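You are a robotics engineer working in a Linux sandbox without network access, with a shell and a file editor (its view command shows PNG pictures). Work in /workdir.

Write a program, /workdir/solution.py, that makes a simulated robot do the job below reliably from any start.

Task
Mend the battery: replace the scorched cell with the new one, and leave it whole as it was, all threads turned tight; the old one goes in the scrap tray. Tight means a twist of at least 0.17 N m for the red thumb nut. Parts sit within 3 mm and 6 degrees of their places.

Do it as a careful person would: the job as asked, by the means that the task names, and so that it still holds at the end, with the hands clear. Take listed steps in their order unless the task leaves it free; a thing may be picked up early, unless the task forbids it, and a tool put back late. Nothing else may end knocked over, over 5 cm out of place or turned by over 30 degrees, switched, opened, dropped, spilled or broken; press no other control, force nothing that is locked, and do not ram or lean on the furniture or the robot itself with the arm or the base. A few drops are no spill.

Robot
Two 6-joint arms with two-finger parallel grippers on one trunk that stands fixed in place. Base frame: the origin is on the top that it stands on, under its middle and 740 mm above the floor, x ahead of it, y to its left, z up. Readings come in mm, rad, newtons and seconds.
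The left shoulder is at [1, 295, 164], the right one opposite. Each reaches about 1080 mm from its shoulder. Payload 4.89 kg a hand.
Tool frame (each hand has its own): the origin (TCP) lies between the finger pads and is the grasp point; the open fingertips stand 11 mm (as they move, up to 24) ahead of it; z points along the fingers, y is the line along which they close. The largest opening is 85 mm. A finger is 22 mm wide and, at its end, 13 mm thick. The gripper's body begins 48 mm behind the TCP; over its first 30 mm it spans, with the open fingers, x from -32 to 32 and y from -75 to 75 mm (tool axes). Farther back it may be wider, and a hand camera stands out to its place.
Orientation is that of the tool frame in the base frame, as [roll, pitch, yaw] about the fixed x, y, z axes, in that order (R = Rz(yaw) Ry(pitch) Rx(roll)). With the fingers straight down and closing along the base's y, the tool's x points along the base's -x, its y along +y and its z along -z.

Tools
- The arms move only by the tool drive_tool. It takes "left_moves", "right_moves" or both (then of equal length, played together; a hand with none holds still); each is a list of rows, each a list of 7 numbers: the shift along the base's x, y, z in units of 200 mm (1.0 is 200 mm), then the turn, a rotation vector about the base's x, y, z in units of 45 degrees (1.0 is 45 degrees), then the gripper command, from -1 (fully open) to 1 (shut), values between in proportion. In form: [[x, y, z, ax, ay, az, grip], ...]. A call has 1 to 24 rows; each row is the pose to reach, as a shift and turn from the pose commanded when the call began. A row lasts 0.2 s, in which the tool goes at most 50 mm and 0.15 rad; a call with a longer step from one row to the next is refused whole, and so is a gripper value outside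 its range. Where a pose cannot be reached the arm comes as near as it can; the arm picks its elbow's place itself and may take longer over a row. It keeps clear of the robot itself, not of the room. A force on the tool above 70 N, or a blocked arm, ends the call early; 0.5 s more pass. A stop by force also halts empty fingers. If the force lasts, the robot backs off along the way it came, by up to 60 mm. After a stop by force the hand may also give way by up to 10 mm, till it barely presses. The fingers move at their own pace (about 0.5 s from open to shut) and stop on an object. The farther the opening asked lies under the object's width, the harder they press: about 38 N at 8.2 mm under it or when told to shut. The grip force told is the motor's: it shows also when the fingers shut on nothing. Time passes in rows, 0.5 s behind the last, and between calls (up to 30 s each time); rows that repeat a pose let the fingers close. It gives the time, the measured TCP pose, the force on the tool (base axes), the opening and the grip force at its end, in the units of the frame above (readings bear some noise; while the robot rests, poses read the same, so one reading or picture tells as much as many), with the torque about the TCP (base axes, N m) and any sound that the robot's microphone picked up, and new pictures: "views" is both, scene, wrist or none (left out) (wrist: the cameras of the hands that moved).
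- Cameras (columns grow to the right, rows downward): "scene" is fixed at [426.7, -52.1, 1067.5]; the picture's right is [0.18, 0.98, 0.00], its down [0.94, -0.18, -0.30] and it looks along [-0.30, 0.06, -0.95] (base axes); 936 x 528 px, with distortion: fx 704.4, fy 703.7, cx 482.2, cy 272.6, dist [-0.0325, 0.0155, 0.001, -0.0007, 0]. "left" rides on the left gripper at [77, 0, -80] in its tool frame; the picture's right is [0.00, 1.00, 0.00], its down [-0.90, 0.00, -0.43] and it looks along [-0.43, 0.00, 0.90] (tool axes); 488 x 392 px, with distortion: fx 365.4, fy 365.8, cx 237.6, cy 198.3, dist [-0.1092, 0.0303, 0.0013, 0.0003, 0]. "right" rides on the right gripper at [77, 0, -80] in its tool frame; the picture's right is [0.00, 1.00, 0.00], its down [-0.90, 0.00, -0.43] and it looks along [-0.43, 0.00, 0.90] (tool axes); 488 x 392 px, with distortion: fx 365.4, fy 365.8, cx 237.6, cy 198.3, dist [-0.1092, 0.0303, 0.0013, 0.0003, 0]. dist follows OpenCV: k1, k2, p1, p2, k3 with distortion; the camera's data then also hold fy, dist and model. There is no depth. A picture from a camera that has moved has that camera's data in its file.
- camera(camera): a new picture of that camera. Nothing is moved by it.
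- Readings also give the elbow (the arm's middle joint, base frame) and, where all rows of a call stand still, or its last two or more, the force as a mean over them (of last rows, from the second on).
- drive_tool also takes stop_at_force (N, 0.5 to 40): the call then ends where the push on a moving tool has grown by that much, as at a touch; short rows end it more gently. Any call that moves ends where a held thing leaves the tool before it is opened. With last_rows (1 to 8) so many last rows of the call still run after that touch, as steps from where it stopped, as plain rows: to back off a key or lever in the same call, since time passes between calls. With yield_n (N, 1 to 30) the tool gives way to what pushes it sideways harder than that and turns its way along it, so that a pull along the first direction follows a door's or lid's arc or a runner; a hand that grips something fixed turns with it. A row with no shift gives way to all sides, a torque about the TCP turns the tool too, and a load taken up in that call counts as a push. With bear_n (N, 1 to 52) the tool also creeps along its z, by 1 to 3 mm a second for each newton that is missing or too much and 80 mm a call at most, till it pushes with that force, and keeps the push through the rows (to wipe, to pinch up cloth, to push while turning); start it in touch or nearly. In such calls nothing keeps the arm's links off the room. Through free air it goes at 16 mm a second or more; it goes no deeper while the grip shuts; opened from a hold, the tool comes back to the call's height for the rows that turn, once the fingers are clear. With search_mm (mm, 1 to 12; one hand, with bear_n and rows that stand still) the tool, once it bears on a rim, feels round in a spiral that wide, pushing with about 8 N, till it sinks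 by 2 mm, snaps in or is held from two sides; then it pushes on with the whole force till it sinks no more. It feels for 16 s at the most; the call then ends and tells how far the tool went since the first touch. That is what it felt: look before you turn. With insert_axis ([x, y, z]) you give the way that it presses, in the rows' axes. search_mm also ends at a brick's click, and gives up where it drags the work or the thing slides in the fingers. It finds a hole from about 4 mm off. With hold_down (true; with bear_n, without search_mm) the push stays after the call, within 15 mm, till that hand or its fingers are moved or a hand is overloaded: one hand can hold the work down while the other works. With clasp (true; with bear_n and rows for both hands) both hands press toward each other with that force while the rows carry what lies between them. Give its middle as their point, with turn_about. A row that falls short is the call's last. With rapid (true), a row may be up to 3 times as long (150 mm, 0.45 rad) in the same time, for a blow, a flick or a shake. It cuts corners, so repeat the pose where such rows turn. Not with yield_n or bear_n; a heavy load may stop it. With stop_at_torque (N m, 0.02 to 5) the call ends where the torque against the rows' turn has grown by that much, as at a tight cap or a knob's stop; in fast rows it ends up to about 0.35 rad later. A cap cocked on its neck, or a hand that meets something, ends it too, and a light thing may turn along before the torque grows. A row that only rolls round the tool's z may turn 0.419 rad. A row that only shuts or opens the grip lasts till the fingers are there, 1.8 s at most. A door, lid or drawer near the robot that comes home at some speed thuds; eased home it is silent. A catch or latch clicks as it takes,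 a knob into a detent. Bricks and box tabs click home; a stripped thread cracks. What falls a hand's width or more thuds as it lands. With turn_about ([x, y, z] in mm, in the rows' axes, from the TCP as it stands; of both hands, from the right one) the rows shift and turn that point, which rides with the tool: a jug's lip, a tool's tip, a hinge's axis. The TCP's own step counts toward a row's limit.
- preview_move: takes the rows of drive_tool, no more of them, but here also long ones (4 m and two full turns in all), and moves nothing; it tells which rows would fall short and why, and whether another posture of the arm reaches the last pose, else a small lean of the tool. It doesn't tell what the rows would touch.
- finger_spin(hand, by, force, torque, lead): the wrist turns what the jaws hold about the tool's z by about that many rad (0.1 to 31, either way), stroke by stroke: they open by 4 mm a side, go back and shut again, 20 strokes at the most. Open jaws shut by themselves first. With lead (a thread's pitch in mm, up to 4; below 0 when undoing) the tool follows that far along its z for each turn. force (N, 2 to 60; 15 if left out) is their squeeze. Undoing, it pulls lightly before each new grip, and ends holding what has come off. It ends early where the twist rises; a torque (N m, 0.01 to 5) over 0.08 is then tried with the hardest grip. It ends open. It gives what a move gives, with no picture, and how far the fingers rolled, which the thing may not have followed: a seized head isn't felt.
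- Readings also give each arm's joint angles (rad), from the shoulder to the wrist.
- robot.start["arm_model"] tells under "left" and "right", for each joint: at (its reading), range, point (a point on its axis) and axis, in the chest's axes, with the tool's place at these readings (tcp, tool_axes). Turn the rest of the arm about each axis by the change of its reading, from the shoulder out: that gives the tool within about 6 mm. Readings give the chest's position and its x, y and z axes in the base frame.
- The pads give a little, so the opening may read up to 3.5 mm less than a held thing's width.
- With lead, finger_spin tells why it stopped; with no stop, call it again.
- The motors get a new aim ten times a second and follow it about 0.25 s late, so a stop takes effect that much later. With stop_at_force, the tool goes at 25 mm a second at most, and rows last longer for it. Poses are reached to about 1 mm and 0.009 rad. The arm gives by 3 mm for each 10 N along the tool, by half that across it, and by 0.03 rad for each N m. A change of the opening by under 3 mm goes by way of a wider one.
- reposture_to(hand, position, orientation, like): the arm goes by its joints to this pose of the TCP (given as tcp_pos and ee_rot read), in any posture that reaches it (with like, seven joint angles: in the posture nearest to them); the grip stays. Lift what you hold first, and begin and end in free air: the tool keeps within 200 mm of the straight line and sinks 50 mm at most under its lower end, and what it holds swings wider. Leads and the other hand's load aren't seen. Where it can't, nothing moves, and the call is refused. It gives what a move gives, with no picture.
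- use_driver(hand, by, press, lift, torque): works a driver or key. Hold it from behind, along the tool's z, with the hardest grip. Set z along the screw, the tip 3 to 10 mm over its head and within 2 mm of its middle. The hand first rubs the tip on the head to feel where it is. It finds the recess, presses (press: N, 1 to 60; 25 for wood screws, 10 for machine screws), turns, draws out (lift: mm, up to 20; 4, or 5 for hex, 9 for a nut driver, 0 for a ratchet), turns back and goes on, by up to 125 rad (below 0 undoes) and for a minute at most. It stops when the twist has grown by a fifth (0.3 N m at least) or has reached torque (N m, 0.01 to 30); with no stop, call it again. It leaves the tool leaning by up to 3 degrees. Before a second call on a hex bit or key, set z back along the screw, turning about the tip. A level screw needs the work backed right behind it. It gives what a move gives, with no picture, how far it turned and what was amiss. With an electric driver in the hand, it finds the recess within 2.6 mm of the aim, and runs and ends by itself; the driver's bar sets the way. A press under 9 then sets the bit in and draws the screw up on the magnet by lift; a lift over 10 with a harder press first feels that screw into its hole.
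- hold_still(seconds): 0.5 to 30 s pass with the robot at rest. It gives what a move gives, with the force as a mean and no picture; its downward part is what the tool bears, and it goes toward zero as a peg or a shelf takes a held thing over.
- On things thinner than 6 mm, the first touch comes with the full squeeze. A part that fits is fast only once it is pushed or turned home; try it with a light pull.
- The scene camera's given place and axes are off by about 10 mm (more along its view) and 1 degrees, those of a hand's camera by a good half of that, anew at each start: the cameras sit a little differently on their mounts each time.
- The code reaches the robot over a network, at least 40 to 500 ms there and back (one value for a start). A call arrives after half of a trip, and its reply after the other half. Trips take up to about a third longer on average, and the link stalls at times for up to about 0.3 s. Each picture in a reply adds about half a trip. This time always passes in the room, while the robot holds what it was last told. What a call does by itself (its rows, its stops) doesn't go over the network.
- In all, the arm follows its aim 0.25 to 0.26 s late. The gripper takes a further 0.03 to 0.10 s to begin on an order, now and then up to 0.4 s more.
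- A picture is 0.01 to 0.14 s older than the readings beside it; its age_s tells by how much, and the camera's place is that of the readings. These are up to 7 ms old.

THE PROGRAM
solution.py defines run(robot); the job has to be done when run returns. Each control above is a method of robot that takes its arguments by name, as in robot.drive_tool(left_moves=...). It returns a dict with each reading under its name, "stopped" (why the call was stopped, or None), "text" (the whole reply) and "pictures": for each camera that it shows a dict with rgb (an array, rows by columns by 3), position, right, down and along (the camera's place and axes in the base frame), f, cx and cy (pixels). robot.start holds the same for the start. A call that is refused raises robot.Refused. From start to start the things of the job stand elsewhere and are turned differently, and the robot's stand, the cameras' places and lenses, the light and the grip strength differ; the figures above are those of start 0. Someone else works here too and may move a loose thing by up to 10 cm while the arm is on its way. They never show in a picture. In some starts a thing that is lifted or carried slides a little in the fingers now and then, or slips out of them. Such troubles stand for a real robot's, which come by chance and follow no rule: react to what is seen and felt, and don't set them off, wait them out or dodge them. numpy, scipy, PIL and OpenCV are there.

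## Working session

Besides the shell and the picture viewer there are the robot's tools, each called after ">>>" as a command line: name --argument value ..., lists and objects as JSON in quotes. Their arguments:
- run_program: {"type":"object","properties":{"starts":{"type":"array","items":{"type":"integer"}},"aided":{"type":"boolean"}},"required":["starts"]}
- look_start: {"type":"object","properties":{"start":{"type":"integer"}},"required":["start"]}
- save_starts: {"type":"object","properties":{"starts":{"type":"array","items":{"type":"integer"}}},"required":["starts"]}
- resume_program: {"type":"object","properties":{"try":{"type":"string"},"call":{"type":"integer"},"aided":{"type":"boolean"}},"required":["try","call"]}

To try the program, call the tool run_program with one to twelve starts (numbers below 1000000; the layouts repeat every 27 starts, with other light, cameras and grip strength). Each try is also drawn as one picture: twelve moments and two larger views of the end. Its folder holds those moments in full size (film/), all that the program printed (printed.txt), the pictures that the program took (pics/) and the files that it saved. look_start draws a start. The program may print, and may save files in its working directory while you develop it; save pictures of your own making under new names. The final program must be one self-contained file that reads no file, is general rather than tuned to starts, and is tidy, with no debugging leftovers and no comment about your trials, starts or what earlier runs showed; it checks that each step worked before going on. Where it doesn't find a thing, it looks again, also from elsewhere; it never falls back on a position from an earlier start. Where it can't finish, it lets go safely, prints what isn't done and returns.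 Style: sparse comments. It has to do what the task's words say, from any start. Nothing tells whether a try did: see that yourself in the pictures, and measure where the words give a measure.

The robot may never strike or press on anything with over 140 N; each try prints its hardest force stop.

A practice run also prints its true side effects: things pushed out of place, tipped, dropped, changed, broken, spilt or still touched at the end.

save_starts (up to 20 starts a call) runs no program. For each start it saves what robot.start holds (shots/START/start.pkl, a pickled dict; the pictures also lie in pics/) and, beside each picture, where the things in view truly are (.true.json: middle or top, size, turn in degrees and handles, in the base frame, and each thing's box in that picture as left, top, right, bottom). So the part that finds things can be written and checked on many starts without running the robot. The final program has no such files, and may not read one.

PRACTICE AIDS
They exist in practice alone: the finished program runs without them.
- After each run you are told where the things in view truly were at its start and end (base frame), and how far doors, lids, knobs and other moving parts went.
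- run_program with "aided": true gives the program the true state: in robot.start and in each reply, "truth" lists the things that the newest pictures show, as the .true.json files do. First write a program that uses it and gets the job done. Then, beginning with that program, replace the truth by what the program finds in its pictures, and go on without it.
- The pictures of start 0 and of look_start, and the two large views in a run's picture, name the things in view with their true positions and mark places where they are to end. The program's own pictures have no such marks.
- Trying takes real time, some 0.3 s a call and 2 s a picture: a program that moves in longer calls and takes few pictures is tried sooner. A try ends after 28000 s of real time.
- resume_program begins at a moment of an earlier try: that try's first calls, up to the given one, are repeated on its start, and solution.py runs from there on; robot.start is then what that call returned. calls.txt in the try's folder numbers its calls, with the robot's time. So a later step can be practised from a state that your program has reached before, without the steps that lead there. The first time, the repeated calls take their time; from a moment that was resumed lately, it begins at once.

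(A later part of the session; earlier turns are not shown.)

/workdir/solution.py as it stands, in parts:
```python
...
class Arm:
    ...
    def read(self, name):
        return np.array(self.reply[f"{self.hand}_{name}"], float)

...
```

```bash
cd /workdir && cat build.sh && wc -l src/*.py && ./build.sh dev && wc -l solution.py && python3 -c "import ast;ast.parse(open('solution.py').read())" && tail -5 solution.py
```

```text
#!/bin/bash
# build.sh [dev] [extra file]
cd /workdir; cat src/[a-y]_*.py > solution.py
if [ "$1" = dev ]; then cat src/z_dev.py >> solution.py; [ -n "$2" ] && cat $2 >> solution.py; fi
python3 -m py_compile solution.py && wc -l solution.py
  245 src/a_motion.py
  226 src/b_vision.py
  343 src/c_scene.py
  356 src/d_hand.py
  431 src/e_job.py
  118 src/z_dev.py
 1719 total
1719 solution.py
1719 solution.py
    steps = Job.steps
    def first_again(self):
        s = steps(self); name, f = s[0]
        return [(name, lambda again: f(True))] + s[1:]
    Job.steps = first_again
```

```bash
cd /workdir && cat src/e_job.py
```

```text
STROKE = 76.0
RISE_PER_STROKE = STROKE / 360
THREAD_LENGTH = 6.2
NUT_GRIP_HEIGHT, NUT_OPEN, NUT_LIGHT_GRIP = 15.0, 32.5, 20.8
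SOCKET_OPEN = 27.0
TIGHT_AIM, TIGHT_AT_SLIP = 0.22, 0.185
LEANS, SHORT_SHIFTS, LONG_SHIFTS = (0, 20, -20, 40, -40), (0, 6, -6, 10, -10), (0, 10, -10, 22, -22, 32, -32)


def grasp_at(thing, point, r, depth):
    """The tool pose with the point `depth` ahead of the TCP, raised if the fingers would touch down."""
    floor = corners(placed(thing.solids, thing.pose))[:, 2].min()
    tool = Pose(point - depth * r.apply(UP), r)
    return keep_tips_over(tool, thing.span(tool), floor)


class Job(Hand):
    def __init__(self, robot):
        super().__init__(robot)
        self.socket = self.socket_yaw = None
        self.socket_shift = 0.0

    def by_turn(self, poses):
        return sorted(poses, key=lambda pose: abs(hand_yaw(pose) - hand_yaw(self.arm.pose)) + abs(hand_yaw(pose) + 100))

    def end_grasps(self, thing, leans=(0,), shift=0.0):
        """Grasps on the upper end of a round thing that stands."""
        axis = thing.pose.axis(2) * np.sign(thing.pose.axis(2)[2])
        is_nut = thing in self.scene.nuts
        for lean in leans:
            point = thing.pose.p + axis * (0 if is_nut else 20)
            depth = NUT_GRIP_HEIGHT if is_nut else 17.5 - lean / 6
            turns = {(yaw, side * lean) for yaw in YAWS for side in (1, -1)}
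            grasps = [grasp_at(thing, point, swing(UP, axis) * hand_down(yaw, tilt, yaw), depth) for yaw, tilt in turns]
            yield from self.by_turn(self.untried(grasp.shifted(grasp.axis(0) * shift) for grasp in grasps))

    def side_grasps(self, thing, line, leans, shifts):
        """Grasps on a round thing that lies. They close across the line, and lean and are shifted along it."""
        toward = bearing(line)
        for lean, shift, side in itertools.product(leans, shifts, (180, 0)):
            grasp = grasp_at(thing, thing.pose.p + shift * line, hand_down(toward + side, lean, toward), 12)
            if -272 < hand_yaw(grasp) < 25:
                yield from self.untried([grasp] if lean else [grasp, grasp.shifted(UP * 5)])

    def handle_grasps(self):
        lid = self.scene.lid
        yaw = self.across_pack() - self.scene.pack.yaw
        return [lid.pose * Pose([0, 0, 30.5], hand_down(yaw + turn)) for turn in (0, 180)]

    def across_pack(self):
        """The hand's yaw at which the fingers close along the pack's x."""
        return (self.scene.pack.yaw + 90 + 200) % 180 - 200

    def kinds_of_grasps(self, thing):
        """Lists of grasps on a round thing however it rests: across it, then by its two ends."""
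        axis = thing.pose.axis(2)
        if abs(axis[2]) > 0.85:
            yield [grasp for shift in (0, 7, -7) for grasp in self.end_grasps(thing, (0, 20, 35, 50), shift)]
        elif thing in self.scene.nuts:
            yield list(self.side_grasps(thing, unit(axis * FLAT), LEANS, SHORT_SHIFTS))
        else:
            yield list(self.side_grasps(thing, axis, LEANS, LONG_SHIFTS))
        if abs(axis[2]) < 0.25:
            yield list(self.side_grasps(thing, unit(np.cross(UP, axis)), LEANS, SHORT_SHIFTS))

    def pick_anyhow(self, thing):
        for remedy in (self.shift_left, functools.partial(self.draw_clear, thing)):
            if any(self.pick(thing, grasps) for grasps in self.kinds_of_grasps(thing)):
                return
            remedy()
        raise Trouble(f"the {thing.name} was out of reach")

    def tipping_grasps(self, thing):
        """Grasps, each with the thing's orientation once the hand has swung it toward upright."""
        axis, r = thing.pose.axis(2), thing.pose.r
        if axis[2] < -0.85:
            return [(grasp, nearest_rest(tip_over(-90, bearing(-grasp.axis(2))) * r))
                    for grasp in self.end_grasps(thing, (45,))]
        half = angle_between(axis, UP) / 2
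        shifts = (0,) if thing in self.scene.nuts else (0, 10, -10, 22)
        grasps = self.side_grasps(thing, axis, (half, half - 10, half + 10), shifts)
        return [(grasp, swing(axis, UP) * r) for grasp in grasps]

    def plan(self, thing, moves):
        """The first of the moves, each a grasp and places to put the thing at, that the arm can do; or None."""
        obstacles = self.scene.obstacles(thing)
        clear = (move for move in moves if self.is_clear(move[0], thing.span(move[0]) + 9, obstacles))
        for grasp, places in itertools.islice(clear, 40):
            if self.route(grasp):
                targets, gap = places(), thing.span(grasp) + 14
                if self.choose(tool_poses(targets, grasp.inv() * thing.pose, gap), gap, thing)[0]:
                    return grasp, targets
        return None

    def tipping_plan(self, thing):
        return self.plan(thing, ((grasp, functools.partial(self.places, thing, r)) for grasp, r in self.tipping_grasps(thing)))

    def tipping_places(self, thing):
        """A few places, not all facing the same way, from which the thing could be tipped."""
        start, found = thing.pose, []
        for pose in self.places(thing, nearest_rest(start.r), range(-180, 180, 45)):
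            if len(found) < 4 and all((pose.r * other.r.inv()).magnitude() > 0.1 for other in found):
                thing.pose = pose
                found += [pose] if self.tipping_plan(thing) else []
        thing.pose = start
        return found

    def near_left(self, thing):
        return np.linalg.norm(thing.pose.p - self.left.base) < LEFT_ROOM

    def restage(self, thing):
        """One step toward having a round thing upright at a handy place."""
        tilt = angle_between(thing.pose.axis(2), UP)
        plan = tilt > 30 and not self.near_left(thing) and self.tipping_plan(thing)
        if not plan and tilt > 50 and (places := self.tipping_places(thing)):
            for grasps in self.kinds_of_grasps(thing):
                plan = plan or self.plan(thing, ((grasp, places.copy) for grasp in grasps))
        if plan and self.pick(thing, [plan[0]]):
            self.set_down(plan[1])
        else:
            self.pick_anyhow(thing)
            self.set_down()

    def fitting_grasps(self, thing):
        """Grasps from straight above, with which the thing can be put into its place."""
        if thing is self.scene.new:
            return list(self.end_grasps(thing, shift=self.socket_shift))
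        plain = list(self.end_grasps(thing))
        return plain + [grasp.shifted(UP * 5) for grasp in plain]

    def make_handy(self, thing):
        for _ in range(5):
            self.find(thing)
            if thing.upright and not self.near_left(thing):
                if self.choose(self.fitting_grasps(thing), thing.width + 9, thing)[0]:
                    return
            self.restage(thing)
        raise Trouble(f"the {thing.name} could not be stood upright")

    def take_upright(self, thing):
        self.make_handy(thing)
        if not self.pick(thing, self.fitting_grasps(thing)):
            raise Trouble(f"the {thing.name} is out of reach")

    def strokes(self, direction, grip, rise):
        """Twice: open, roll back, grip and turn. The stroke is short, to keep off the lid's handle."""
        pose, steps = self.arm.pose, []
        for _ in range(2):
            steps += [(pose.spun(-direction * STROKE * f), NUT_OPEN) for f in (0, 0.3, 0.6, 0.9, 1)]
            steps.append((steps[-1][0], grip))
            pose = pose.shifted(UP * rise)
            steps += [(pose.spun(-direction * STROKE * f), grip) for f in (0.75, 0.5, 0.25, 0, 0)]
        self.arm.play(steps)

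    def nut_grasp(self, seat, height, direction):
        """The hand's pose on a nut at the end of a stroke."""
        return Pose(seat.p + UP * (height + NUT_GRIP_HEIGHT), hand_down(self.across_pack() + direction * STROKE / 2))

    def unscrew(self, nut, seat):
        height = float(np.clip(nut.pose.p[2] - seat.p[2], 0, THREAD_LENGTH))
        if not self.reach_round(nut, [self.nut_grasp(seat, height, 1)], [NUT_OPEN]):
            raise Trouble("the nut is out of reach")
        for _ in range(6):
            for _ in range(max(2, round((THREAD_LENGTH - height) / RISE_PER_STROKE / 2) + 1)):
                rise = RISE_PER_STROKE * (height < THREAD_LENGTH)
                self.strokes(1, SHUT, rise)
                height += 2 * rise
            if abs(self.arm.gap - nut.width) > 4:
                break
            if self.draw_up(nut, Pose([0, 0, NUT_GRIP_HEIGHT], FLIP), 16):
                return
        self.arm.set_gap(NUT_OPEN)
        raise Trouble("the nut does not come off")

    def run_down(self, seat):
        """Turn the nut on with a grip so light that it slips once the nut bears."""
        start = self.nut_grasp(seat, THREAD_LENGTH, -1)
        self.arm.move(start)
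        self.arm.settle(start)
        for _ in range(round(THREAD_LENGTH / RISE_PER_STROKE / 2)):
            self.strokes(-1, NUT_LIGHT_GRIP, -RISE_PER_STROKE)
            if self.arm.gap < NUT_LIGHT_GRIP + 1.2:
                break
        self.arm.set_gap(NUT_OPEN)

    def tighten(self, nut, seat):
        """Turn on in small steps with the hardest grip, till the nut holds enough twist."""
        start, peaks = self.nut_grasp(seat, 0, 1), [0.0]
        while len(peaks) < 9 and peaks[-1] < TIGHT_AIM and min(peaks[-2:]) < TIGHT_AT_SLIP:
            self.arm.move(start)
            self.arm.settle(start)
            self.grip(nut)
            twists, turned, peak = [0.0] * 4, 0.0, 0.0
            while turned < STROKE - 3 and peak < TIGHT_AIM:
                step = min(4.0 if max(twists[-2:]) > 0.06 else 8.0, STROKE - turned)
                self.arm.move(self.arm.pose.spun(-step), turn_step=8.5)
                twists.append(self.arm.read("wrist_torque")[2])
                turned, peak = turned + step, max(peak, np.mean(twists[-4:]))
            self.arm.set_gap(NUT_OPEN)
            peaks.append(peak)
        if peaks[-1] < TIGHT_AT_SLIP:
            raise Trouble("the nut does not become tight")
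        print(f"The nut holds {peaks[-1]:.2f} N m.")

    def is_on(self, thing, seat, height):
        offset = thing.pose.p - seat.p
        return np.linalg.norm(offset * FLAT) < 3.5 and abs(offset[2]) < height and thing.pose.axis(2)[2] > 0.97

    def survey(self, again):
        scene, views = self.scene, []
        self.park_left(LEFT_AHEAD)
        scene.lid.pose = scene.pack = None
        for lookout in LOOKOUTS[::-1] if again else LOOKOUTS:
            if (len(views) < 2 or not scene.lid.pose) and (view := self.look_out(lookout)):
                views.append(view)
                sighting = scene.sight(scene.lid, view)
                scene.lid.pose = scene.lid.pose or (sighting and sighting[1])
        if not scene.lid.pose:
            raise Trouble("the pack was not found")
        for yaw in (0, -70, -140):
            if self.travel([Pose(scene.lid.pose.p + UP * rise, hand_down(yaw)) for rise in (95, 140)]):
                views.append(self.look())
        scene.calibrate(self.eye, views)
        for thing in (scene.tray, scene.stand, scene.new):
            sightings = [sighting for view in views if (sighting := scene.sight(thing, view))]
            thing.pose = max(sightings, key=lambda sighting: sighting[0])[1] if sightings else None
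        for view in views:
            scene.note_bare(view)
        for _, spot in scene.free_spots(scene.lid, scene.lid.pose.r, scene.pack.p, self.keep_off)[:1]:
            scene.kept_for_lid = placed(scene.lid.solids, spot)

    def get_new_cell_ready(self, again):
        self.make_handy(self.scene.new)
        self.park_left(LEFT_OUT)

    def take_nut_off(self, index, again):
        nut, seat = self.scene.nuts[index], self.scene.pack * NUT_SEATS[index]
        if again:
            self.find(nut)
        if self.is_on(nut, seat, 12):
            self.unscrew(nut, seat)
        elif self.scene.over_pack(nut.pose.p, 10):
            self.pick_anyhow(nut)
        else:
            return
        self.set_down()

    def take_lid_off(self, again):
        lid = self.scene.lid
        if again:
            self.find(lid)
            if not self.scene.over_pack(lid.pose.p, 75):
                return
        if not self.pick(lid, self.handle_grasps(), rise=28):
            raise Trouble("the lid's handle is out of reach")
        self.set_down(self.places(lid, self.scene.pack.r, (0, 90, -90)))

    def inspect_cells(self, again):
        scene, views = self.scene, []
        for yaw in (-30, -120) if again else (-60, 0):
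            if self.travel([Pose(scene.pack.p + UP * z, hand_down(yaw)) for z in (160, 200)]):
                views.append(self.look())
        if not views:
            raise Trouble("the cells cannot be seen")
        self.socket = scene.pack * scene.pick_out_scorched(views)
        obstacles = scene.obstacles(scene.old)

        def merit(choice):
            room = self.clearance(self.socket_grasp(*choice), SOCKET_OPEN, obstacles)
            return min(room, 3) - 0.1 * abs(choice[1]) - 0.005 * abs(choice[0] + 100)

        self.socket_yaw, self.socket_shift = max(itertools.product(range(-250, 1, 5), (0, -2, 2, -4, 4)), key=merit)

    def socket_grasp(self, yaw, shift):
        return Pose(self.socket.p + 37.5 * UP + shift * heading(yaw), hand_down(yaw))

    def in_tray(self):
        return np.all(np.abs(self.scene.tray.pose.to_local(self.scene.old.pose.p)) < (44, 59, 45))

    def tray_spots(self):
        """Poses of the held cell in the tray: in the middle if the arm can, else off it or leaning."""
        old, tray, now = self.scene.old, self.scene.tray, self.arm.pose * self.hold
        lies = abs(now.axis(2)[2]) < 0.85
        spins = [bearing(tray.pose.axis(1)) - bearing(now.axis(2)) + turn for turn in (0, 180)] if lies else [
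            yaw - hand_yaw(self.arm.pose) for yaw in (-90, -30, -150)]
        offsets = sorted(itertools.product((0, -20, 20), (0, -20, 20)), key=lambda xy: abs(xy[0]) + abs(xy[1]))
        for lean, offset, spin in itertools.product((0, 12, 24), offsets[:5] if lies else offsets, spins):
            r = tip_over(lean, bearing(HUB - tray.pose.p) + 35) * about_z(spin) * now.r
            yield Pose(tray.pose.to_world([*offset, 0]) * FLAT + UP * (4 + old.rest_height(r)), r)

    def scrap_old_cell(self, again):
        old, tray = self.scene.old, self.scene.tray
        self.park_left(LEFT_OUT)
        self.find(tray)
        if again and self.socket_holds(old):
            old.pose = self.socket
        elif again:
            self.find(old)
        if self.in_tray():
            return
        if self.is_on(old, self.socket, 10):
            old.pose = self.socket
            grasp = self.socket_grasp(self.socket_yaw, self.socket_shift)
            if not self.pick(old, [grasp], [SOCKET_OPEN], rise=24, confirm=False):
                raise Trouble("the scorched cell is out of reach")
        else:
            self.pick_anyhow(old)
        gap = round(self.arm.gap) + 12
        goal = self.carry_over(self.tray_spots(), gap)
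        self.confirm(tray)
        self.lower(goal, gap)
        if self.measure(old) and not self.in_tray():
            raise Trouble("the scorched cell is not in the tray")

    def socket_holds(self, cell):
        if not self.travel([Pose(self.socket.p + UP * 105, hand_down(yaw)) for yaw in (0, -30, -60, -90)]):
            raise Trouble("the socket cannot be seen")
        view = self.look()
        green, ring = view.share("green", [CELL_TOP.at(self.socket)]), view.share("red", [CELL_RING.at(self.socket)])
        return (green > 0.25) == (cell is self.scene.new) and (ring > 0.25) == self.scene.plus_up

    def put_new_cell_in(self, again):
        new = self.scene.new
        if not (again and self.socket_holds(new)):
            self.take_upright(new)
            self.insert([self.standing(self.socket, self.socket_yaw)], 16, SOCKET_OPEN)
            if not self.socket_holds(new):
                raise Trouble("the new cell does not sit in its socket")
        new.pose = self.socket

    def put_lid_on(self, again):
        lid, seat = self.scene.lid, self.scene.pack * LID_SEAT
        self.find(lid)
        if not self.lid_is_on():
            if not self.pick(lid, self.handle_grasps(), rise=28 if self.scene.over_pack(lid.pose.p) else 8):
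                self.shift_left()
                raise Trouble("the lid's handle is out of reach")
            self.insert([seat], 24, lid.width + 16)
            if not (self.measure(lid) and self.lid_is_on()):
                raise Trouble("the lid does not sit on the pack")

    def lid_is_on(self):
        lid = self.scene.lid
        return self.is_on(lid, self.scene.pack * LID_SEAT, 2.5) and lid.pose.axis(0) @ self.scene.pack.axis(0) > 0.99

    def seat_of(self, index):
        return self.scene.pack * NUT_SEATS[index]

    def put_nut_on(self, index, again):
        nut, seat = self.scene.nuts[index], self.seat_of(index)
        if again:
            self.find(nut)
            if self.is_on(nut, seat, 2):
                return self.retighten(index, False)
            if self.is_on(nut, seat, 12):
                self.unscrew(nut, seat)
                self.set_down()
        self.take_upright(nut)
        on_thread = seat.shifted(UP * THREAD_LENGTH)
        self.insert([self.standing(on_thread, self.across_pack() + STROKE / 2)], 11, NUT_OPEN)
        self.run_down(seat)
        nut.pose = seat
        if not (self.measure(nut) and self.is_on(nut, seat, 2)):
            raise Trouble("the nut has not run down")
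        self.retighten(index, False)

    def retighten(self, index, again):
        nut, seat = self.scene.nuts[index], self.seat_of(index)
        nut.pose = seat
        if not self.reach_round(nut, [self.nut_grasp(seat, 0, 1)], [NUT_OPEN], confirm=False):
            raise Trouble("the nut is out of reach")
        self.tighten(nut, seat)

    def withdraw(self, again):
        if not self.travel([Pose(HUB + [40, -60, 300], hand_down(-90))]):
            raise Trouble("the hand cannot withdraw")

    def steps(self):
        partial = functools.partial
        return [("find the pack", self.survey),
                ("get the new cell ready", self.get_new_cell_ready),
                ("take the first nut off", partial(self.take_nut_off, 0)),
                ("take the second nut off", partial(self.take_nut_off, 1)),
                ("take the lid off", self.take_lid_off),
                ("find the scorched cell", self.inspect_cells),
                ("put the scorched cell in the scrap tray", self.scrap_old_cell),
                ("put the new cell in", self.put_new_cell_in),
                ("put the lid on", self.put_lid_on),
                ("screw the first nut tight", partial(self.put_nut_on, 0)),
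                ("screw the second nut tight", partial(self.put_nut_on, 1)),
                ("check the first nut again", partial(self.retighten, 0)),
                ("withdraw the hand", self.withdraw)]

    def attempt(self, step):
        self.snags.clear()
        for count in range(9):
            try:
                if count:
                    self.recover()
                return step(count > 0)
            except (Trouble, ValueError, cv2.error) as trouble:
                print(f"Trouble: {trouble}.")
        raise GiveUp("the step failed again and again")

    def put_straight_down(self):
        if self.held:
            self.arm.feel(-self.arm.pose.p[2], step=4.0)
            self.release(self.arm.gap + 9)

    def let_go(self):
        self.arm.calls = 0
        for action in (self.recover, self.put_straight_down, functools.partial(self.withdraw, False)):
            try:
                action()
            except Exception as trouble:
                print(f"Trouble: {trouble}.")


def run(robot):
    job = Job(robot)
    steps = job.steps()
    for index, (name, step) in enumerate(steps):
        try:
            job.attempt(step)
        except Exception as reason:
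            job.let_go()
            print(f"Stopped: {reason}. Not done: {'; '.join(name for name, _ in steps[index:])}.")
            return
        print(f"Done: {name}.")
```

>>> run_program --starts '[153,159,137,142,143,154,155,180,186,135,136,138]'

```text
start 153: the program ran to its end; ended at 1005 s after 538 calls; force stops 0; side effects: none; picture: runs/032_start153/film.png
truly, at the start (base frame, mm): green cell middle [154.0, -28.0, 45.0], turned 90.0 degrees; green cell middle [154.0, -4.0, 45.0], turned 90.0 degrees; green cell middle [154.0, 20.0, 45.0], turned 90.0 degrees; green cell middle [154.0, 44.0, 45.0], turned 90.0 degrees; new cell middle [175.0, 153.0, 9.0], turned 2.0 degrees; green cell middle [106.0, -28.0, 45.0], turned 90.0 degrees; green cell middle [106.0, -4.0, 45.0], turned 90.0 degrees; orange pack lid middle [130.0, 20.0, 91.0], turned 90.0 degrees; red thumb nut middle [130.0, -20.0, 92.0], turned 90.0 degrees; red thumb nut middle [130.0, 60.0, 92.0], turned 90.0 degrees; scorched cell middle [154.0, 68.0, 45.0], turned 90.0 degrees; scrap tray top [73.0, 221.0, 4.0], turned 87.0 degrees; green sample tube middle [245.0, 563.0, 42.0], turned 90.0 degrees; purple sample tube middle [245.0, 619.0, 42.0], turned 90.0 degrees; red sample tube middle [245.0, 675.0, 42.0], turned 90.0 degrees; blue sample tube middle [245.0, 731.0, 42.0], turned 90.0 degrees
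truly, at the end (base frame, mm): green cell middle [154.0, -29.0, 45.0], turned 89.0 degrees; green cell middle [153.0, -5.0, 45.0], turned 89.0 degrees; green cell middle [154.0, 19.0, 45.0], turned 89.0 degrees; green cell middle [155.0, 44.0, 45.0], turned 90.0 degrees; new cell middle [155.0, 68.0, 45.0], turned -79.0 degrees; green cell middle [105.0, -28.0, 45.0], turned 89.0 degrees; green cell middle [106.0, -4.0, 45.0], turned 89.0 degrees; orange pack lid middle [130.0, 20.0, 91.0], turned 89.0 degrees; red thumb nut middle [129.0, -20.0, 92.0], turned 8.0 degrees; red thumb nut middle [131.0, 60.0, 92.0], turned 121.0 degrees; scorched cell middle [74.0, 219.0, 37.0], turned 130.0 degrees; scrap tray top [73.0, 221.0, 4.0], turned 87.0 degrees; cell holder middle [130.0, 20.0, 54.0], turned 89.0 degrees
Done: find the pack.
Done: get the new cell ready.
Done: take the first nut off.
Done: take the second nut off.
Done: take the lid off.
Done: find the scorched cell.
Done: put the scorched cell in the scrap tray.
Done: put the new cell in.
Done: put the lid on.
The nut holds 0.27 N m.
Done: screw the first nut tight.
The nut holds 0.25 N m.
Done: screw the second nut tight.
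The nut holds 0.33 N m.
Done: check the first nut again.
Done: withdraw the hand.

start 159: the program ran to its end; ended at 924 s after 424 calls; force stops 0; side effects: none; picture: runs/032_start159/film.png
truly, at the start (base frame, mm): green cell middle [154.0, -128.0, 45.0], turned 90.0 degrees; green cell middle [154.0, -104.0, 45.0], turned 90.0 degrees; green cell middle [154.0, -80.0, 45.0], turned 90.0 degrees; green cell middle [154.0, -56.0, 45.0], turned 90.0 degrees; new cell middle [55.0, 55.0, 33.0], turned -22.0 degrees; orange pack lid middle [130.0, -80.0, 91.0], turned 90.0 degrees; red thumb nut middle [130.0, -120.0, 92.0], turned 90.0 degrees; red thumb nut middle [130.0, -40.0, 92.0], turned 90.0 degrees; scorched cell middle [154.0, -32.0, 45.0], turned 90.0 degrees; scrap tray top [125.0, 180.0, 4.0], turned 89.0 degrees
truly, at the end (base frame, mm): green cell middle [153.0, -129.0, 45.0], turned 91.0 degrees; green cell middle [154.0, -105.0, 45.0], turned 90.0 degrees; green cell middle [154.0, -81.0, 45.0], turned 91.0 degrees; green cell middle [154.0, -56.0, 45.0], turned 89.0 degrees; new cell middle [155.0, -32.0, 45.0], turned -64.0 degrees; orange pack lid middle [130.0, -80.0, 91.0], turned 89.0 degrees; red thumb nut middle [129.0, -120.0, 92.0], turned 91.0 degrees; red thumb nut middle [131.0, -40.0, 92.0], turned 124.0 degrees; scorched cell middle [126.0, 178.0, 37.0], turned 129.0 degrees; scrap tray top [125.0, 180.0, 4.0], turned 89.0 degrees; cell holder middle [130.0, -80.0, 54.0], turned 89.0 degrees; scrap tray middle [125.0, 180.0, 15.0], turned 89.0 degrees
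Done: find the pack.
Done: get the new cell ready.
Done: take the first nut off.
Done: take the second nut off.
Done: take the lid off.
Done: find the scorched cell.
Done: put the scorched cell in the scrap tray.
Done: put the new cell in.
Done: put the lid on.
The nut holds 0.27 N m.
Done: screw the first nut tight.
The nut holds 0.28 N m.
Done: screw the second nut tight.
The nut holds 0.24 N m.
Done: check the first nut again.
Done: withdraw the hand.

start 137: the program ran to its end; ended at 1169 s after 441 calls; force stops 0; side effects: none; picture: runs/032_start137/film.png
truly, at the start (base frame, mm): green cell middle [154.0, -128.0, 45.0], turned 90.0 degrees; green cell middle [154.0, -104.0, 45.0], turned 90.0 degrees; green cell middle [154.0, -80.0, 45.0], turned 90.0 degrees; green cell middle [154.0, -56.0, 45.0], turned 90.0 degrees; new cell middle [154.0, 53.0, 9.0], turned 1.0 degrees; green cell middle [106.0, -56.0, 45.0], turned 90.0 degrees; green cell middle [106.0, -32.0, 45.0], turned 90.0 degrees; orange pack lid middle [130.0, -80.0, 91.0], turned 90.0 degrees; red thumb nut middle [130.0, -120.0, 92.0], turned 90.0 degrees; red thumb nut middle [130.0, -40.0, 92.0], turned 90.0 degrees; scorched cell middle [154.0, -32.0, 45.0], turned 90.0 degrees; scrap tray top [30.0, 169.0, 4.0], turned 110.0 degrees
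truly, at the end (base frame, mm): green cell middle [153.0, -128.0, 45.0], turned 91.0 degrees; green cell middle [154.0, -104.0, 45.0], turned 90.0 degrees; green cell middle [154.0, -80.0, 45.0], turned 88.0 degrees; green cell middle [155.0, -56.0, 45.0], turned 88.0 degrees; new cell middle [155.0, -32.0, 45.0], turned -31.0 degrees; green cell middle [107.0, -55.0, 45.0], turned 88.0 degrees; green cell middle [107.0, -31.0, 45.0], turned 89.0 degrees; orange pack lid middle [130.0, -80.0, 91.0], turned 89.0 degrees; red thumb nut middle [129.0, -120.0, 92.0], turned 45.0 degrees; red thumb nut middle [131.0, -40.0, 92.0], turned 154.0 degrees; scorched cell middle [30.0, 169.0, 37.0], turned 130.0 degrees; cell holder middle [130.0, -80.0, 54.0], turned 89.0 degrees
Done: find the pack.
Done: get the new cell ready.
Done: take the first nut off.
Done: take the second nut off.
Done: take the lid off.
Done: find the scorched cell.
Done: put the scorched cell in the scrap tray.
Done: put the new cell in.
Trouble: the lid is not where it was.
Done: put the lid on.
The nut holds 0.32 N m.
Done: screw the first nut tight.
The nut holds 0.30 N m.
Done: screw the second nut tight.
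The nut holds 0.24 N m.
Done: check the first nut again.
Done: withdraw the hand.

start 142: the program ran to its end; ended at 1019 s after 453 calls; force stops 0; side effects: none; picture: runs/032_start142/film.png
truly, at the start (base frame, mm): green cell middle [154.0, -128.0, 45.0], turned 90.0 degrees; green cell middle [154.0, -104.0, 45.0], turned 90.0 degrees; green cell middle [154.0, -80.0, 45.0], turned 90.0 degrees; green cell middle [154.0, -56.0, 45.0], turned 90.0 degrees; new cell middle [238.0, -108.0, 9.0], turned 86.0 degrees; green cell middle [106.0, -56.0, 45.0], turned 90.0 degrees; green cell middle [106.0, -32.0, 45.0], turned 90.0 degrees; orange pack lid middle [130.0, -80.0, 91.0], turned 90.0 degrees; red thumb nut middle [130.0, -120.0, 92.0], turned 90.0 degrees; red thumb nut middle [130.0, -40.0, 92.0], turned 90.0 degrees; scorched cell middle [154.0, -32.0, 45.0], turned 90.0 degrees; scrap tray top [106.0, 175.0, 4.0], turned 118.0 degrees
truly, at the end (base frame, mm): green cell middle [154.0, -129.0, 45.0], turned 89.0 degrees; green cell middle [154.0, -105.0, 45.0], turned 90.0 degrees; green cell middle [155.0, -81.0, 45.0], turned 89.0 degrees; green cell middle [155.0, -57.0, 45.0], turned 89.0 degrees; new cell middle [155.0, -33.0, 45.0], turned 86.0 degrees; green cell middle [106.0, -56.0, 45.0], turned 89.0 degrees; green cell middle [107.0, -32.0, 45.0], turned 89.0 degrees; orange pack lid middle [130.0, -80.0, 91.0], turned 89.0 degrees; red thumb nut middle [130.0, -120.0, 92.0], turned 88.0 degrees; red thumb nut middle [131.0, -40.0, 92.0], turned -15.0 degrees; scorched cell middle [107.0, 174.0, 37.0], turned 123.0 degrees; scrap tray top [106.0, 175.0, 4.0], turned 118.0 degrees; cell holder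 middle [130.0, -80.0, 54.0], turned 89.0 degrees; scrap tray middle [106.0, 175.0, 15.0], turned 118.0 degrees
Done: find the pack.
Done: get the new cell ready.
Done: take the first nut off.
Done: take the second nut off.
Done: take the lid off.
Done: find the scorched cell.
Done: put the scorched cell in the scrap tray.
Done: put the new cell in.
Done: put the lid on.
The nut holds 0.27 N m.
Done: screw the first nut tight.
The nut holds 0.26 N m.
Done: screw the second nut tight.
The nut holds 0.27 N m.
Done: check the first nut again.
Done: withdraw the hand.

start 143: the program ran to its end; ended at 942 s after 445 calls; force stops 0; side effects: none; picture: runs/032_start143/film.png
truly, at the start (base frame, mm): green cell middle [104.0, -178.0, 45.0], turned 90.0 degrees; green cell middle [104.0, -154.0, 45.0], turned 90.0 degrees; green cell middle [104.0, -130.0, 45.0], turned 90.0 degrees; green cell middle [104.0, -106.0, 45.0], turned 90.0 degrees; new cell middle [193.0, -223.0, 9.0], turned 92.0 degrees; green cell middle [56.0, -106.0, 45.0], turned 90.0 degrees; green cell middle [56.0, -82.0, 45.0], turned 90.0 degrees; orange pack lid middle [80.0, -130.0, 91.0], turned 90.0 degrees; red thumb nut middle [80.0, -170.0, 92.0], turned 90.0 degrees; red thumb nut middle [80.0, -90.0, 92.0], turned 90.0 degrees; scorched cell middle [104.0, -82.0, 45.0], turned 90.0 degrees; scrap tray top [107.0, 141.0, 4.0], turned 109.0 degrees
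truly, at the end (base frame, mm): green cell middle [103.0, -179.0, 45.0], turned 90.0 degrees; green cell middle [104.0, -155.0, 45.0], turned 90.0 degrees; green cell middle [104.0, -131.0, 45.0], turned 89.0 degrees; green cell middle [105.0, -107.0, 45.0], turned 89.0 degrees; new cell middle [105.0, -83.0, 45.0], turned 140.0 degrees; green cell middle [56.0, -106.0, 45.0], turned 89.0 degrees; green cell middle [57.0, -82.0, 45.0], turned 88.0 degrees; orange pack lid middle [80.0, -130.0, 91.0], turned 89.0 degrees; red thumb nut middle [79.0, -170.0, 92.0], turned 127.0 degrees; red thumb nut middle [81.0, -90.0, 92.0], turned 135.0 degrees; scorched cell middle [107.0, 140.0, 37.0], turned 130.0 degrees; scrap tray top [107.0, 141.0, 4.0], turned 109.0 degrees; cell holder middle [80.0, -130.0, 54.0], turned 89.0 degrees; scrap tray middle [107.0, 141.0, 15.0], turned 109.0 degrees
Done: find the pack.
Done: get the new cell ready.
Done: take the first nut off.
Done: take the second nut off.
Done: take the lid off.
Done: find the scorched cell.
Done: put the scorched cell in the scrap tray.
Done: put the new cell in.
Done: put the lid on.
The nut holds 0.26 N m.
Done: screw the first nut tight.
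The nut holds 0.29 N m.
Done: screw the second nut tight.
The nut holds 0.29 N m.
Done: check the first nut again.
Done: withdraw the hand.

start 154: the program ran to its end; ended at 1286 s after 597 calls; force stops 0; side effects: none; picture: runs/032_start154/film.png
truly, at the start (base frame, mm): green cell middle [154.0, -128.0, 45.0], turned 90.0 degrees; green cell middle [154.0, -104.0, 45.0], turned 90.0 degrees; green cell middle [154.0, -80.0, 45.0], turned 90.0 degrees; green cell middle [154.0, -56.0, 45.0], turned 90.0 degrees; new cell middle [87.0, -264.0, 33.0], turned 153.0 degrees; green cell middle [106.0, -56.0, 45.0], turned 90.0 degrees; green cell middle [106.0, -32.0, 45.0], turned 90.0 degrees; orange pack lid middle [130.0, -80.0, 91.0], turned 90.0 degrees; red thumb nut middle [130.0, -120.0, 92.0], turned 90.0 degrees; red thumb nut middle [130.0, -40.0, 92.0], turned 90.0 degrees; scorched cell middle [154.0, -32.0, 45.0], turned 90.0 degrees; scrap tray top [83.0, 121.0, 4.0], turned 86.0 degrees
truly, at the end (base frame, mm): green cell middle [153.0, -128.0, 45.0], turned 89.0 degrees; green cell middle [154.0, -104.0, 45.0], turned 89.0 degrees; green cell middle [154.0, -80.0, 45.0], turned 89.0 degrees; green cell middle [154.0, -56.0, 45.0], turned 89.0 degrees; new cell middle [155.0, -32.0, 45.0], turned -75.0 degrees; green cell middle [106.0, -55.0, 45.0], turned 90.0 degrees; green cell middle [107.0, -31.0, 45.0], turned 89.0 degrees; orange pack lid middle [130.0, -79.0, 91.0], turned 89.0 degrees; red thumb nut middle [129.0, -120.0, 92.0], turned 88.0 degrees; red thumb nut middle [131.0, -40.0, 92.0], turned 134.0 degrees; scorched cell middle [85.0, 120.0, 37.0], turned 130.0 degrees; scrap tray top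 [83.0, 121.0, 4.0], turned 86.0 degrees; cell holder middle [130.0, -80.0, 54.0], turned 89.0 degrees; scrap tray middle [83.0, 121.0, 15.0], turned 86.0 degrees
Done: find the pack.
Done: get the new cell ready.
Done: take the first nut off.
Done: take the second nut off.
Trouble: the held thing has slipped.
Done: take the lid off.
Done: find the scorched cell.
Done: put the scorched cell in the scrap tray.
Trouble: the held thing has slipped.
Done: put the new cell in.
Done: put the lid on.
The nut holds 0.26 N m.
Done: screw the first nut tight.
The nut holds 0.25 N m.
Done: screw the second nut tight.
The nut holds 0.25 N m.
Done: check the first nut again.
Done: withdraw the hand.

start 155: the program ran to its end; ended at 967 s after 432 calls; force stops 0; side effects: none; picture: runs/032_start155/film.png
truly, at the start (base frame, mm): green cell middle [154.0, -78.0, 45.0], turned 90.0 degrees; green cell middle [154.0, -54.0, 45.0], turned 90.0 degrees; green cell middle [154.0, -30.0, 45.0], turned 90.0 degrees; green cell middle [154.0, -6.0, 45.0], turned 90.0 degrees; new cell middle [75.0, -190.0, 33.0], turned 20.0 degrees; orange pack lid middle [130.0, -30.0, 91.0], turned 90.0 degrees; red thumb nut middle [130.0, -70.0, 92.0], turned 90.0 degrees; red thumb nut middle [130.0, 10.0, 92.0], turned 90.0 degrees; scorched cell middle [154.0, 18.0, 45.0], turned 90.0 degrees; scrap tray top [126.0, 175.0, 4.0], turned 91.0 degrees
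truly, at the end (base frame, mm): green cell middle [153.0, -78.0, 45.0], turned 89.0 degrees; green cell middle [154.0, -54.0, 45.0], turned 90.0 degrees; green cell middle [154.0, -30.0, 45.0], turned 88.0 degrees; green cell middle [155.0, -6.0, 45.0], turned 88.0 degrees; new cell middle [155.0, 18.0, 45.0], turned -22.0 degrees; orange pack lid middle [129.0, -29.0, 91.0], turned 89.0 degrees; red thumb nut middle [129.0, -70.0, 92.0], turned 100.0 degrees; red thumb nut middle [131.0, 10.0, 92.0], turned -25.0 degrees; scorched cell middle [127.0, 175.0, 37.0], turned 129.0 degrees; scrap tray top [126.0, 175.0, 4.0], turned 91.0 degrees; cell holder middle [130.0, -30.0, 54.0], turned 89.0 degrees; scrap tray middle [126.0, 175.0, 15.0], turned 91.0 degrees
Done: find the pack.
Done: get the new cell ready.
Done: take the first nut off.
Done: take the second nut off.
Done: take the lid off.
Done: find the scorched cell.
Done: put the scorched cell in the scrap tray.
Done: put the new cell in.
Done: put the lid on.
The nut holds 0.26 N m.
Done: screw the first nut tight.
The nut holds 0.29 N m.
Done: screw the second nut tight.
The nut holds 0.27 N m.
Done: check the first nut again.
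Done: withdraw the hand.

start 180: the program ran to its end; ended at 1223 s after 609 calls; force stops 0; side effects: none; picture: runs/032_start180/film.png
truly, at the start (base frame, mm): green cell middle [154.0, -28.0, 45.0], turned 90.0 degrees; green cell middle [154.0, -4.0, 45.0], turned 90.0 degrees; green cell middle [154.0, 20.0, 45.0], turned 90.0 degrees; green cell middle [154.0, 44.0, 45.0], turned 90.0 degrees; new cell middle [175.0, 153.0, 9.0], turned 2.0 degrees; green cell middle [106.0, -28.0, 45.0], turned 90.0 degrees; orange pack lid middle [130.0, 20.0, 91.0], turned 90.0 degrees; red thumb nut middle [130.0, -20.0, 92.0], turned 90.0 degrees; red thumb nut middle [130.0, 60.0, 92.0], turned 90.0 degrees; scorched cell middle [154.0, 68.0, 45.0], turned 90.0 degrees; scrap tray top [73.0, 221.0, 4.0], turned 87.0 degrees
truly, at the end (base frame, mm): green cell middle [153.0, -29.0, 45.0], turned 89.0 degrees; green cell middle [154.0, -5.0, 45.0], turned 89.0 degrees; green cell middle [154.0, 19.0, 45.0], turned 90.0 degrees; green cell middle [154.0, 43.0, 45.0], turned 94.0 degrees; new cell middle [155.0, 67.0, 45.0], turned -66.0 degrees; green cell middle [105.0, -28.0, 45.0], turned 89.0 degrees; orange pack lid middle [130.0, 21.0, 91.0], turned 89.0 degrees; red thumb nut middle [129.0, -20.0, 92.0], turned 2.0 degrees; red thumb nut middle [131.0, 60.0, 92.0], turned 103.0 degrees; scorched cell middle [74.0, 220.0, 37.0], turned 128.0 degrees; cell holder middle [130.0, 20.0, 54.0], turned 89.0 degrees
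Done: find the pack.
Done: get the new cell ready.
Done: take the first nut off.
Done: take the second nut off.
Done: take the lid off.
Done: find the scorched cell.
Done: put the scorched cell in the scrap tray.
Done: put the new cell in.
Trouble: the lid is stuck.
Done: put the lid on.
The nut holds 0.22 N m.
Done: screw the first nut tight.
The nut holds 0.29 N m.
Done: screw the second nut tight.
The nut holds 0.23 N m.
Done: check the first nut again.
Done: withdraw the hand.

start 186: the program ran to its end; ended at 1058 s after 420 calls; force stops 0; side effects: none; picture: runs/032_start186/film.png
truly, at the start (base frame, mm): green cell middle [154.0, -128.0, 45.0], turned 90.0 degrees; green cell middle [154.0, -104.0, 45.0], turned 90.0 degrees; green cell middle [154.0, -80.0, 45.0], turned 90.0 degrees; green cell middle [154.0, -56.0, 45.0], turned 90.0 degrees; new cell middle [55.0, 55.0, 33.0], turned -22.0 degrees; green cell middle [106.0, -56.0, 45.0], turned 90.0 degrees; green cell middle [106.0, -32.0, 45.0], turned 90.0 degrees; orange pack lid middle [130.0, -80.0, 91.0], turned 90.0 degrees; red thumb nut middle [130.0, -120.0, 92.0], turned 90.0 degrees; red thumb nut middle [130.0, -40.0, 92.0], turned 90.0 degrees; scorched cell middle [154.0, -32.0, 45.0], turned 90.0 degrees; scrap tray top [125.0, 180.0, 4.0], turned 89.0 degrees
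truly, at the end (base frame, mm): green cell middle [153.0, -128.0, 45.0], turned 89.0 degrees; green cell middle [154.0, -104.0, 45.0], turned 91.0 degrees; green cell middle [154.0, -80.0, 45.0], turned 89.0 degrees; green cell middle [155.0, -56.0, 45.0], turned 90.0 degrees; new cell middle [155.0, -32.0, 45.0], turned -63.0 degrees; green cell middle [106.0, -55.0, 45.0], turned 90.0 degrees; green cell middle [106.0, -31.0, 45.0], turned 89.0 degrees; orange pack lid middle [130.0, -79.0, 91.0], turned 89.0 degrees; red thumb nut middle [129.0, -120.0, 92.0], turned 98.0 degrees; red thumb nut middle [131.0, -40.0, 92.0], turned 112.0 degrees; scorched cell middle [126.0, 178.0, 37.0], turned 125.0 degrees; scrap tray top [125.0, 180.0, 4.0], turned 89.0 degrees; cell holder middle [130.0, -80.0, 54.0], turned 89.0 degrees; scrap tray middle [125.0, 180.0, 15.0], turned 89.0 degrees
Done: find the pack.
Done: get the new cell ready.
Done: take the first nut off.
Done: take the second nut off.
Done: take the lid off.
Done: find the scorched cell.
Done: put the scorched cell in the scrap tray.
Done: put the new cell in.
Done: put the lid on.
The nut holds 0.32 N m.
Done: screw the first nut tight.
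The nut holds 0.28 N m.
Done: screw the second nut tight.
The nut holds 0.25 N m.
Done: check the first nut again.
Done: withdraw the hand.

start 135: the program ran to its end; ended at 1213 s after 575 calls; force stops 0; side effects: none; picture: runs/032_start135/film.png
truly, at the start (base frame, mm): green cell middle [154.0, -128.0, 45.0], turned 90.0 degrees; green cell middle [154.0, -104.0, 45.0], turned 90.0 degrees; green cell middle [154.0, -80.0, 45.0], turned 90.0 degrees; green cell middle [154.0, -56.0, 45.0], turned 90.0 degrees; new cell middle [157.0, -239.0, 33.0], turned -81.0 degrees; green cell middle [106.0, -56.0, 45.0], turned 90.0 degrees; green cell middle [106.0, -32.0, 45.0], turned 90.0 degrees; orange pack lid middle [130.0, -80.0, 91.0], turned 90.0 degrees; red thumb nut middle [130.0, -120.0, 92.0], turned 90.0 degrees; red thumb nut middle [130.0, -40.0, 92.0], turned 90.0 degrees; scorched cell middle [154.0, -32.0, 45.0], turned 90.0 degrees
truly, at the end (base frame, mm): green cell middle [153.0, -129.0, 45.0], turned 88.0 degrees; green cell middle [154.0, -105.0, 45.0], turned 88.0 degrees; green cell middle [154.0, -81.0, 45.0], turned 89.0 degrees; green cell middle [155.0, -57.0, 45.0], turned 89.0 degrees; new cell middle [155.0, -33.0, 45.0], turned -120.0 degrees; green cell middle [106.0, -56.0, 45.0], turned 92.0 degrees; green cell middle [106.0, -32.0, 45.0], turned 92.0 degrees; orange pack lid middle [130.0, -80.0, 91.0], turned 89.0 degrees; red thumb nut middle [129.0, -120.0, 92.0], turned 100.0 degrees; red thumb nut middle [131.0, -40.0, 92.0], turned -17.0 degrees; scorched cell middle [28.0, 166.0, 37.0], turned 130.0 degrees; cell holder middle [130.0, -80.0, 54.0], turned 89.0 degrees; scrap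 tray middle [28.0, 147.0, 15.0], turned -79.0 degrees
Done: find the pack.
Done: get the new cell ready.
Done: take the first nut off.
Done: take the second nut off.
Done: take the lid off.
Done: find the scorched cell.
Done: put the scorched cell in the scrap tray.
Done: put the new cell in.
Trouble: the lid is not where it was.
Done: put the lid on.
The nut holds 0.30 N m.
Done: screw the first nut tight.
The nut holds 0.29 N m.
Done: screw the second nut tight.
The nut holds 0.23 N m.
Done: check the first nut again.
Done: withdraw the hand.

start 136: the program ran to its end; ended at 990 s after 435 calls; force stops 0; side effects: none; picture: runs/032_start136/film.png
truly, at the start (base frame, mm): green cell middle [154.0, -128.0, 45.0], turned 90.0 degrees; green cell middle [154.0, -104.0, 45.0], turned 90.0 degrees; green cell middle [154.0, -80.0, 45.0], turned 90.0 degrees; green cell middle [154.0, -56.0, 45.0], turned 90.0 degrees; new cell middle [247.0, -60.0, 33.0], turned -158.0 degrees; orange pack lid middle [130.0, -80.0, 91.0], turned 90.0 degrees; red thumb nut middle [130.0, -120.0, 92.0], turned 90.0 degrees; red thumb nut middle [130.0, -40.0, 92.0], turned 90.0 degrees; scorched cell middle [154.0, -32.0, 45.0], turned 90.0 degrees; scrap tray top [79.0, 183.0, 4.0], turned 108.0 degrees
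truly, at the end (base frame, mm): green cell middle [153.0, -129.0, 45.0], turned 90.0 degrees; green cell middle [154.0, -105.0, 45.0], turned 89.0 degrees; green cell middle [154.0, -81.0, 45.0], turned 89.0 degrees; green cell middle [155.0, -57.0, 45.0], turned 90.0 degrees; new cell middle [155.0, -33.0, 45.0], turned 162.0 degrees; orange pack lid middle [130.0, -80.0, 91.0], turned 89.0 degrees; red thumb nut middle [129.0, -120.0, 92.0], turned 65.0 degrees; red thumb nut middle [131.0, -40.0, 92.0], turned -17.0 degrees; scorched cell middle [79.0, 183.0, 37.0], turned 130.0 degrees; scrap tray top [79.0, 183.0, 4.0], turned 108.0 degrees; cell holder middle [130.0, -80.0, 54.0], turned 89.0 degrees; scrap tray middle [79.0, 183.0, 15.0], turned 108.0 degrees
Done: find the pack.
Done: get the new cell ready.
Done: take the first nut off.
Done: take the second nut off.
Done: take the lid off.
Done: find the scorched cell.
Done: put the scorched cell in the scrap tray.
Done: put the new cell in.
Done: put the lid on.
Trouble: the nut is not where it was.
The nut holds 0.31 N m.
Done: screw the first nut tight.
The nut holds 0.25 N m.
Done: screw the second nut tight.
The nut holds 0.28 N m.
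Done: check the first nut again.
Done: withdraw the hand.

start 138: the program ran to its end; ended at 895 s after 380 calls; force stops 0; side effects: none; picture: runs/032_start138/film.png
truly, at the start (base frame, mm): green cell middle [154.0, -128.0, 45.0], turned 90.0 degrees; green cell middle [154.0, -104.0, 45.0], turned 90.0 degrees; green cell middle [154.0, -80.0, 45.0], turned 90.0 degrees; green cell middle [154.0, -56.0, 45.0], turned 90.0 degrees; new cell middle [278.0, -4.0, 33.0], turned 171.0 degrees; orange pack lid middle [130.0, -80.0, 91.0], turned 90.0 degrees; red thumb nut middle [130.0, -120.0, 92.0], turned 90.0 degrees; red thumb nut middle [130.0, -40.0, 92.0], turned 90.0 degrees; scorched cell middle [154.0, -32.0, 45.0], turned 90.0 degrees; scrap tray top [60.0, 149.0, 4.0], turned 69.0 degrees
truly, at the end (base frame, mm): green cell middle [153.0, -129.0, 45.0], turned 90.0 degrees; green cell middle [153.0, -105.0, 45.0], turned 90.0 degrees; green cell middle [154.0, -81.0, 45.0], turned 89.0 degrees; green cell middle [154.0, -56.0, 45.0], turned 90.0 degrees; new cell middle [155.0, -32.0, 45.0], turned 130.0 degrees; orange pack lid middle [130.0, -80.0, 91.0], turned 89.0 degrees; red thumb nut middle [129.0, -120.0, 92.0], turned 75.0 degrees; red thumb nut middle [131.0, -40.0, 92.0], turned -21.0 degrees; scorched cell middle [61.0, 148.0, 37.0], turned 131.0 degrees; scrap tray top [60.0, 149.0, 4.0], turned 69.0 degrees; cell holder middle [130.0, -80.0, 54.0], turned 89.0 degrees; scrap tray middle [60.0, 149.0, 15.0], turned 69.0 degrees
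Done: find the pack.
Done: get the new cell ready.
Done: take the first nut off.
Done: take the second nut off.
Done: take the lid off.
Done: find the scorched cell.
Done: put the scorched cell in the scrap tray.
Done: put the new cell in.
Done: put the lid on.
The nut holds 0.28 N m.
Done: screw the first nut tight.
The nut holds 0.28 N m.
Done: screw the second nut tight.
The nut holds 0.26 N m.
Done: check the first nut again.
Done: withdraw the hand.
```

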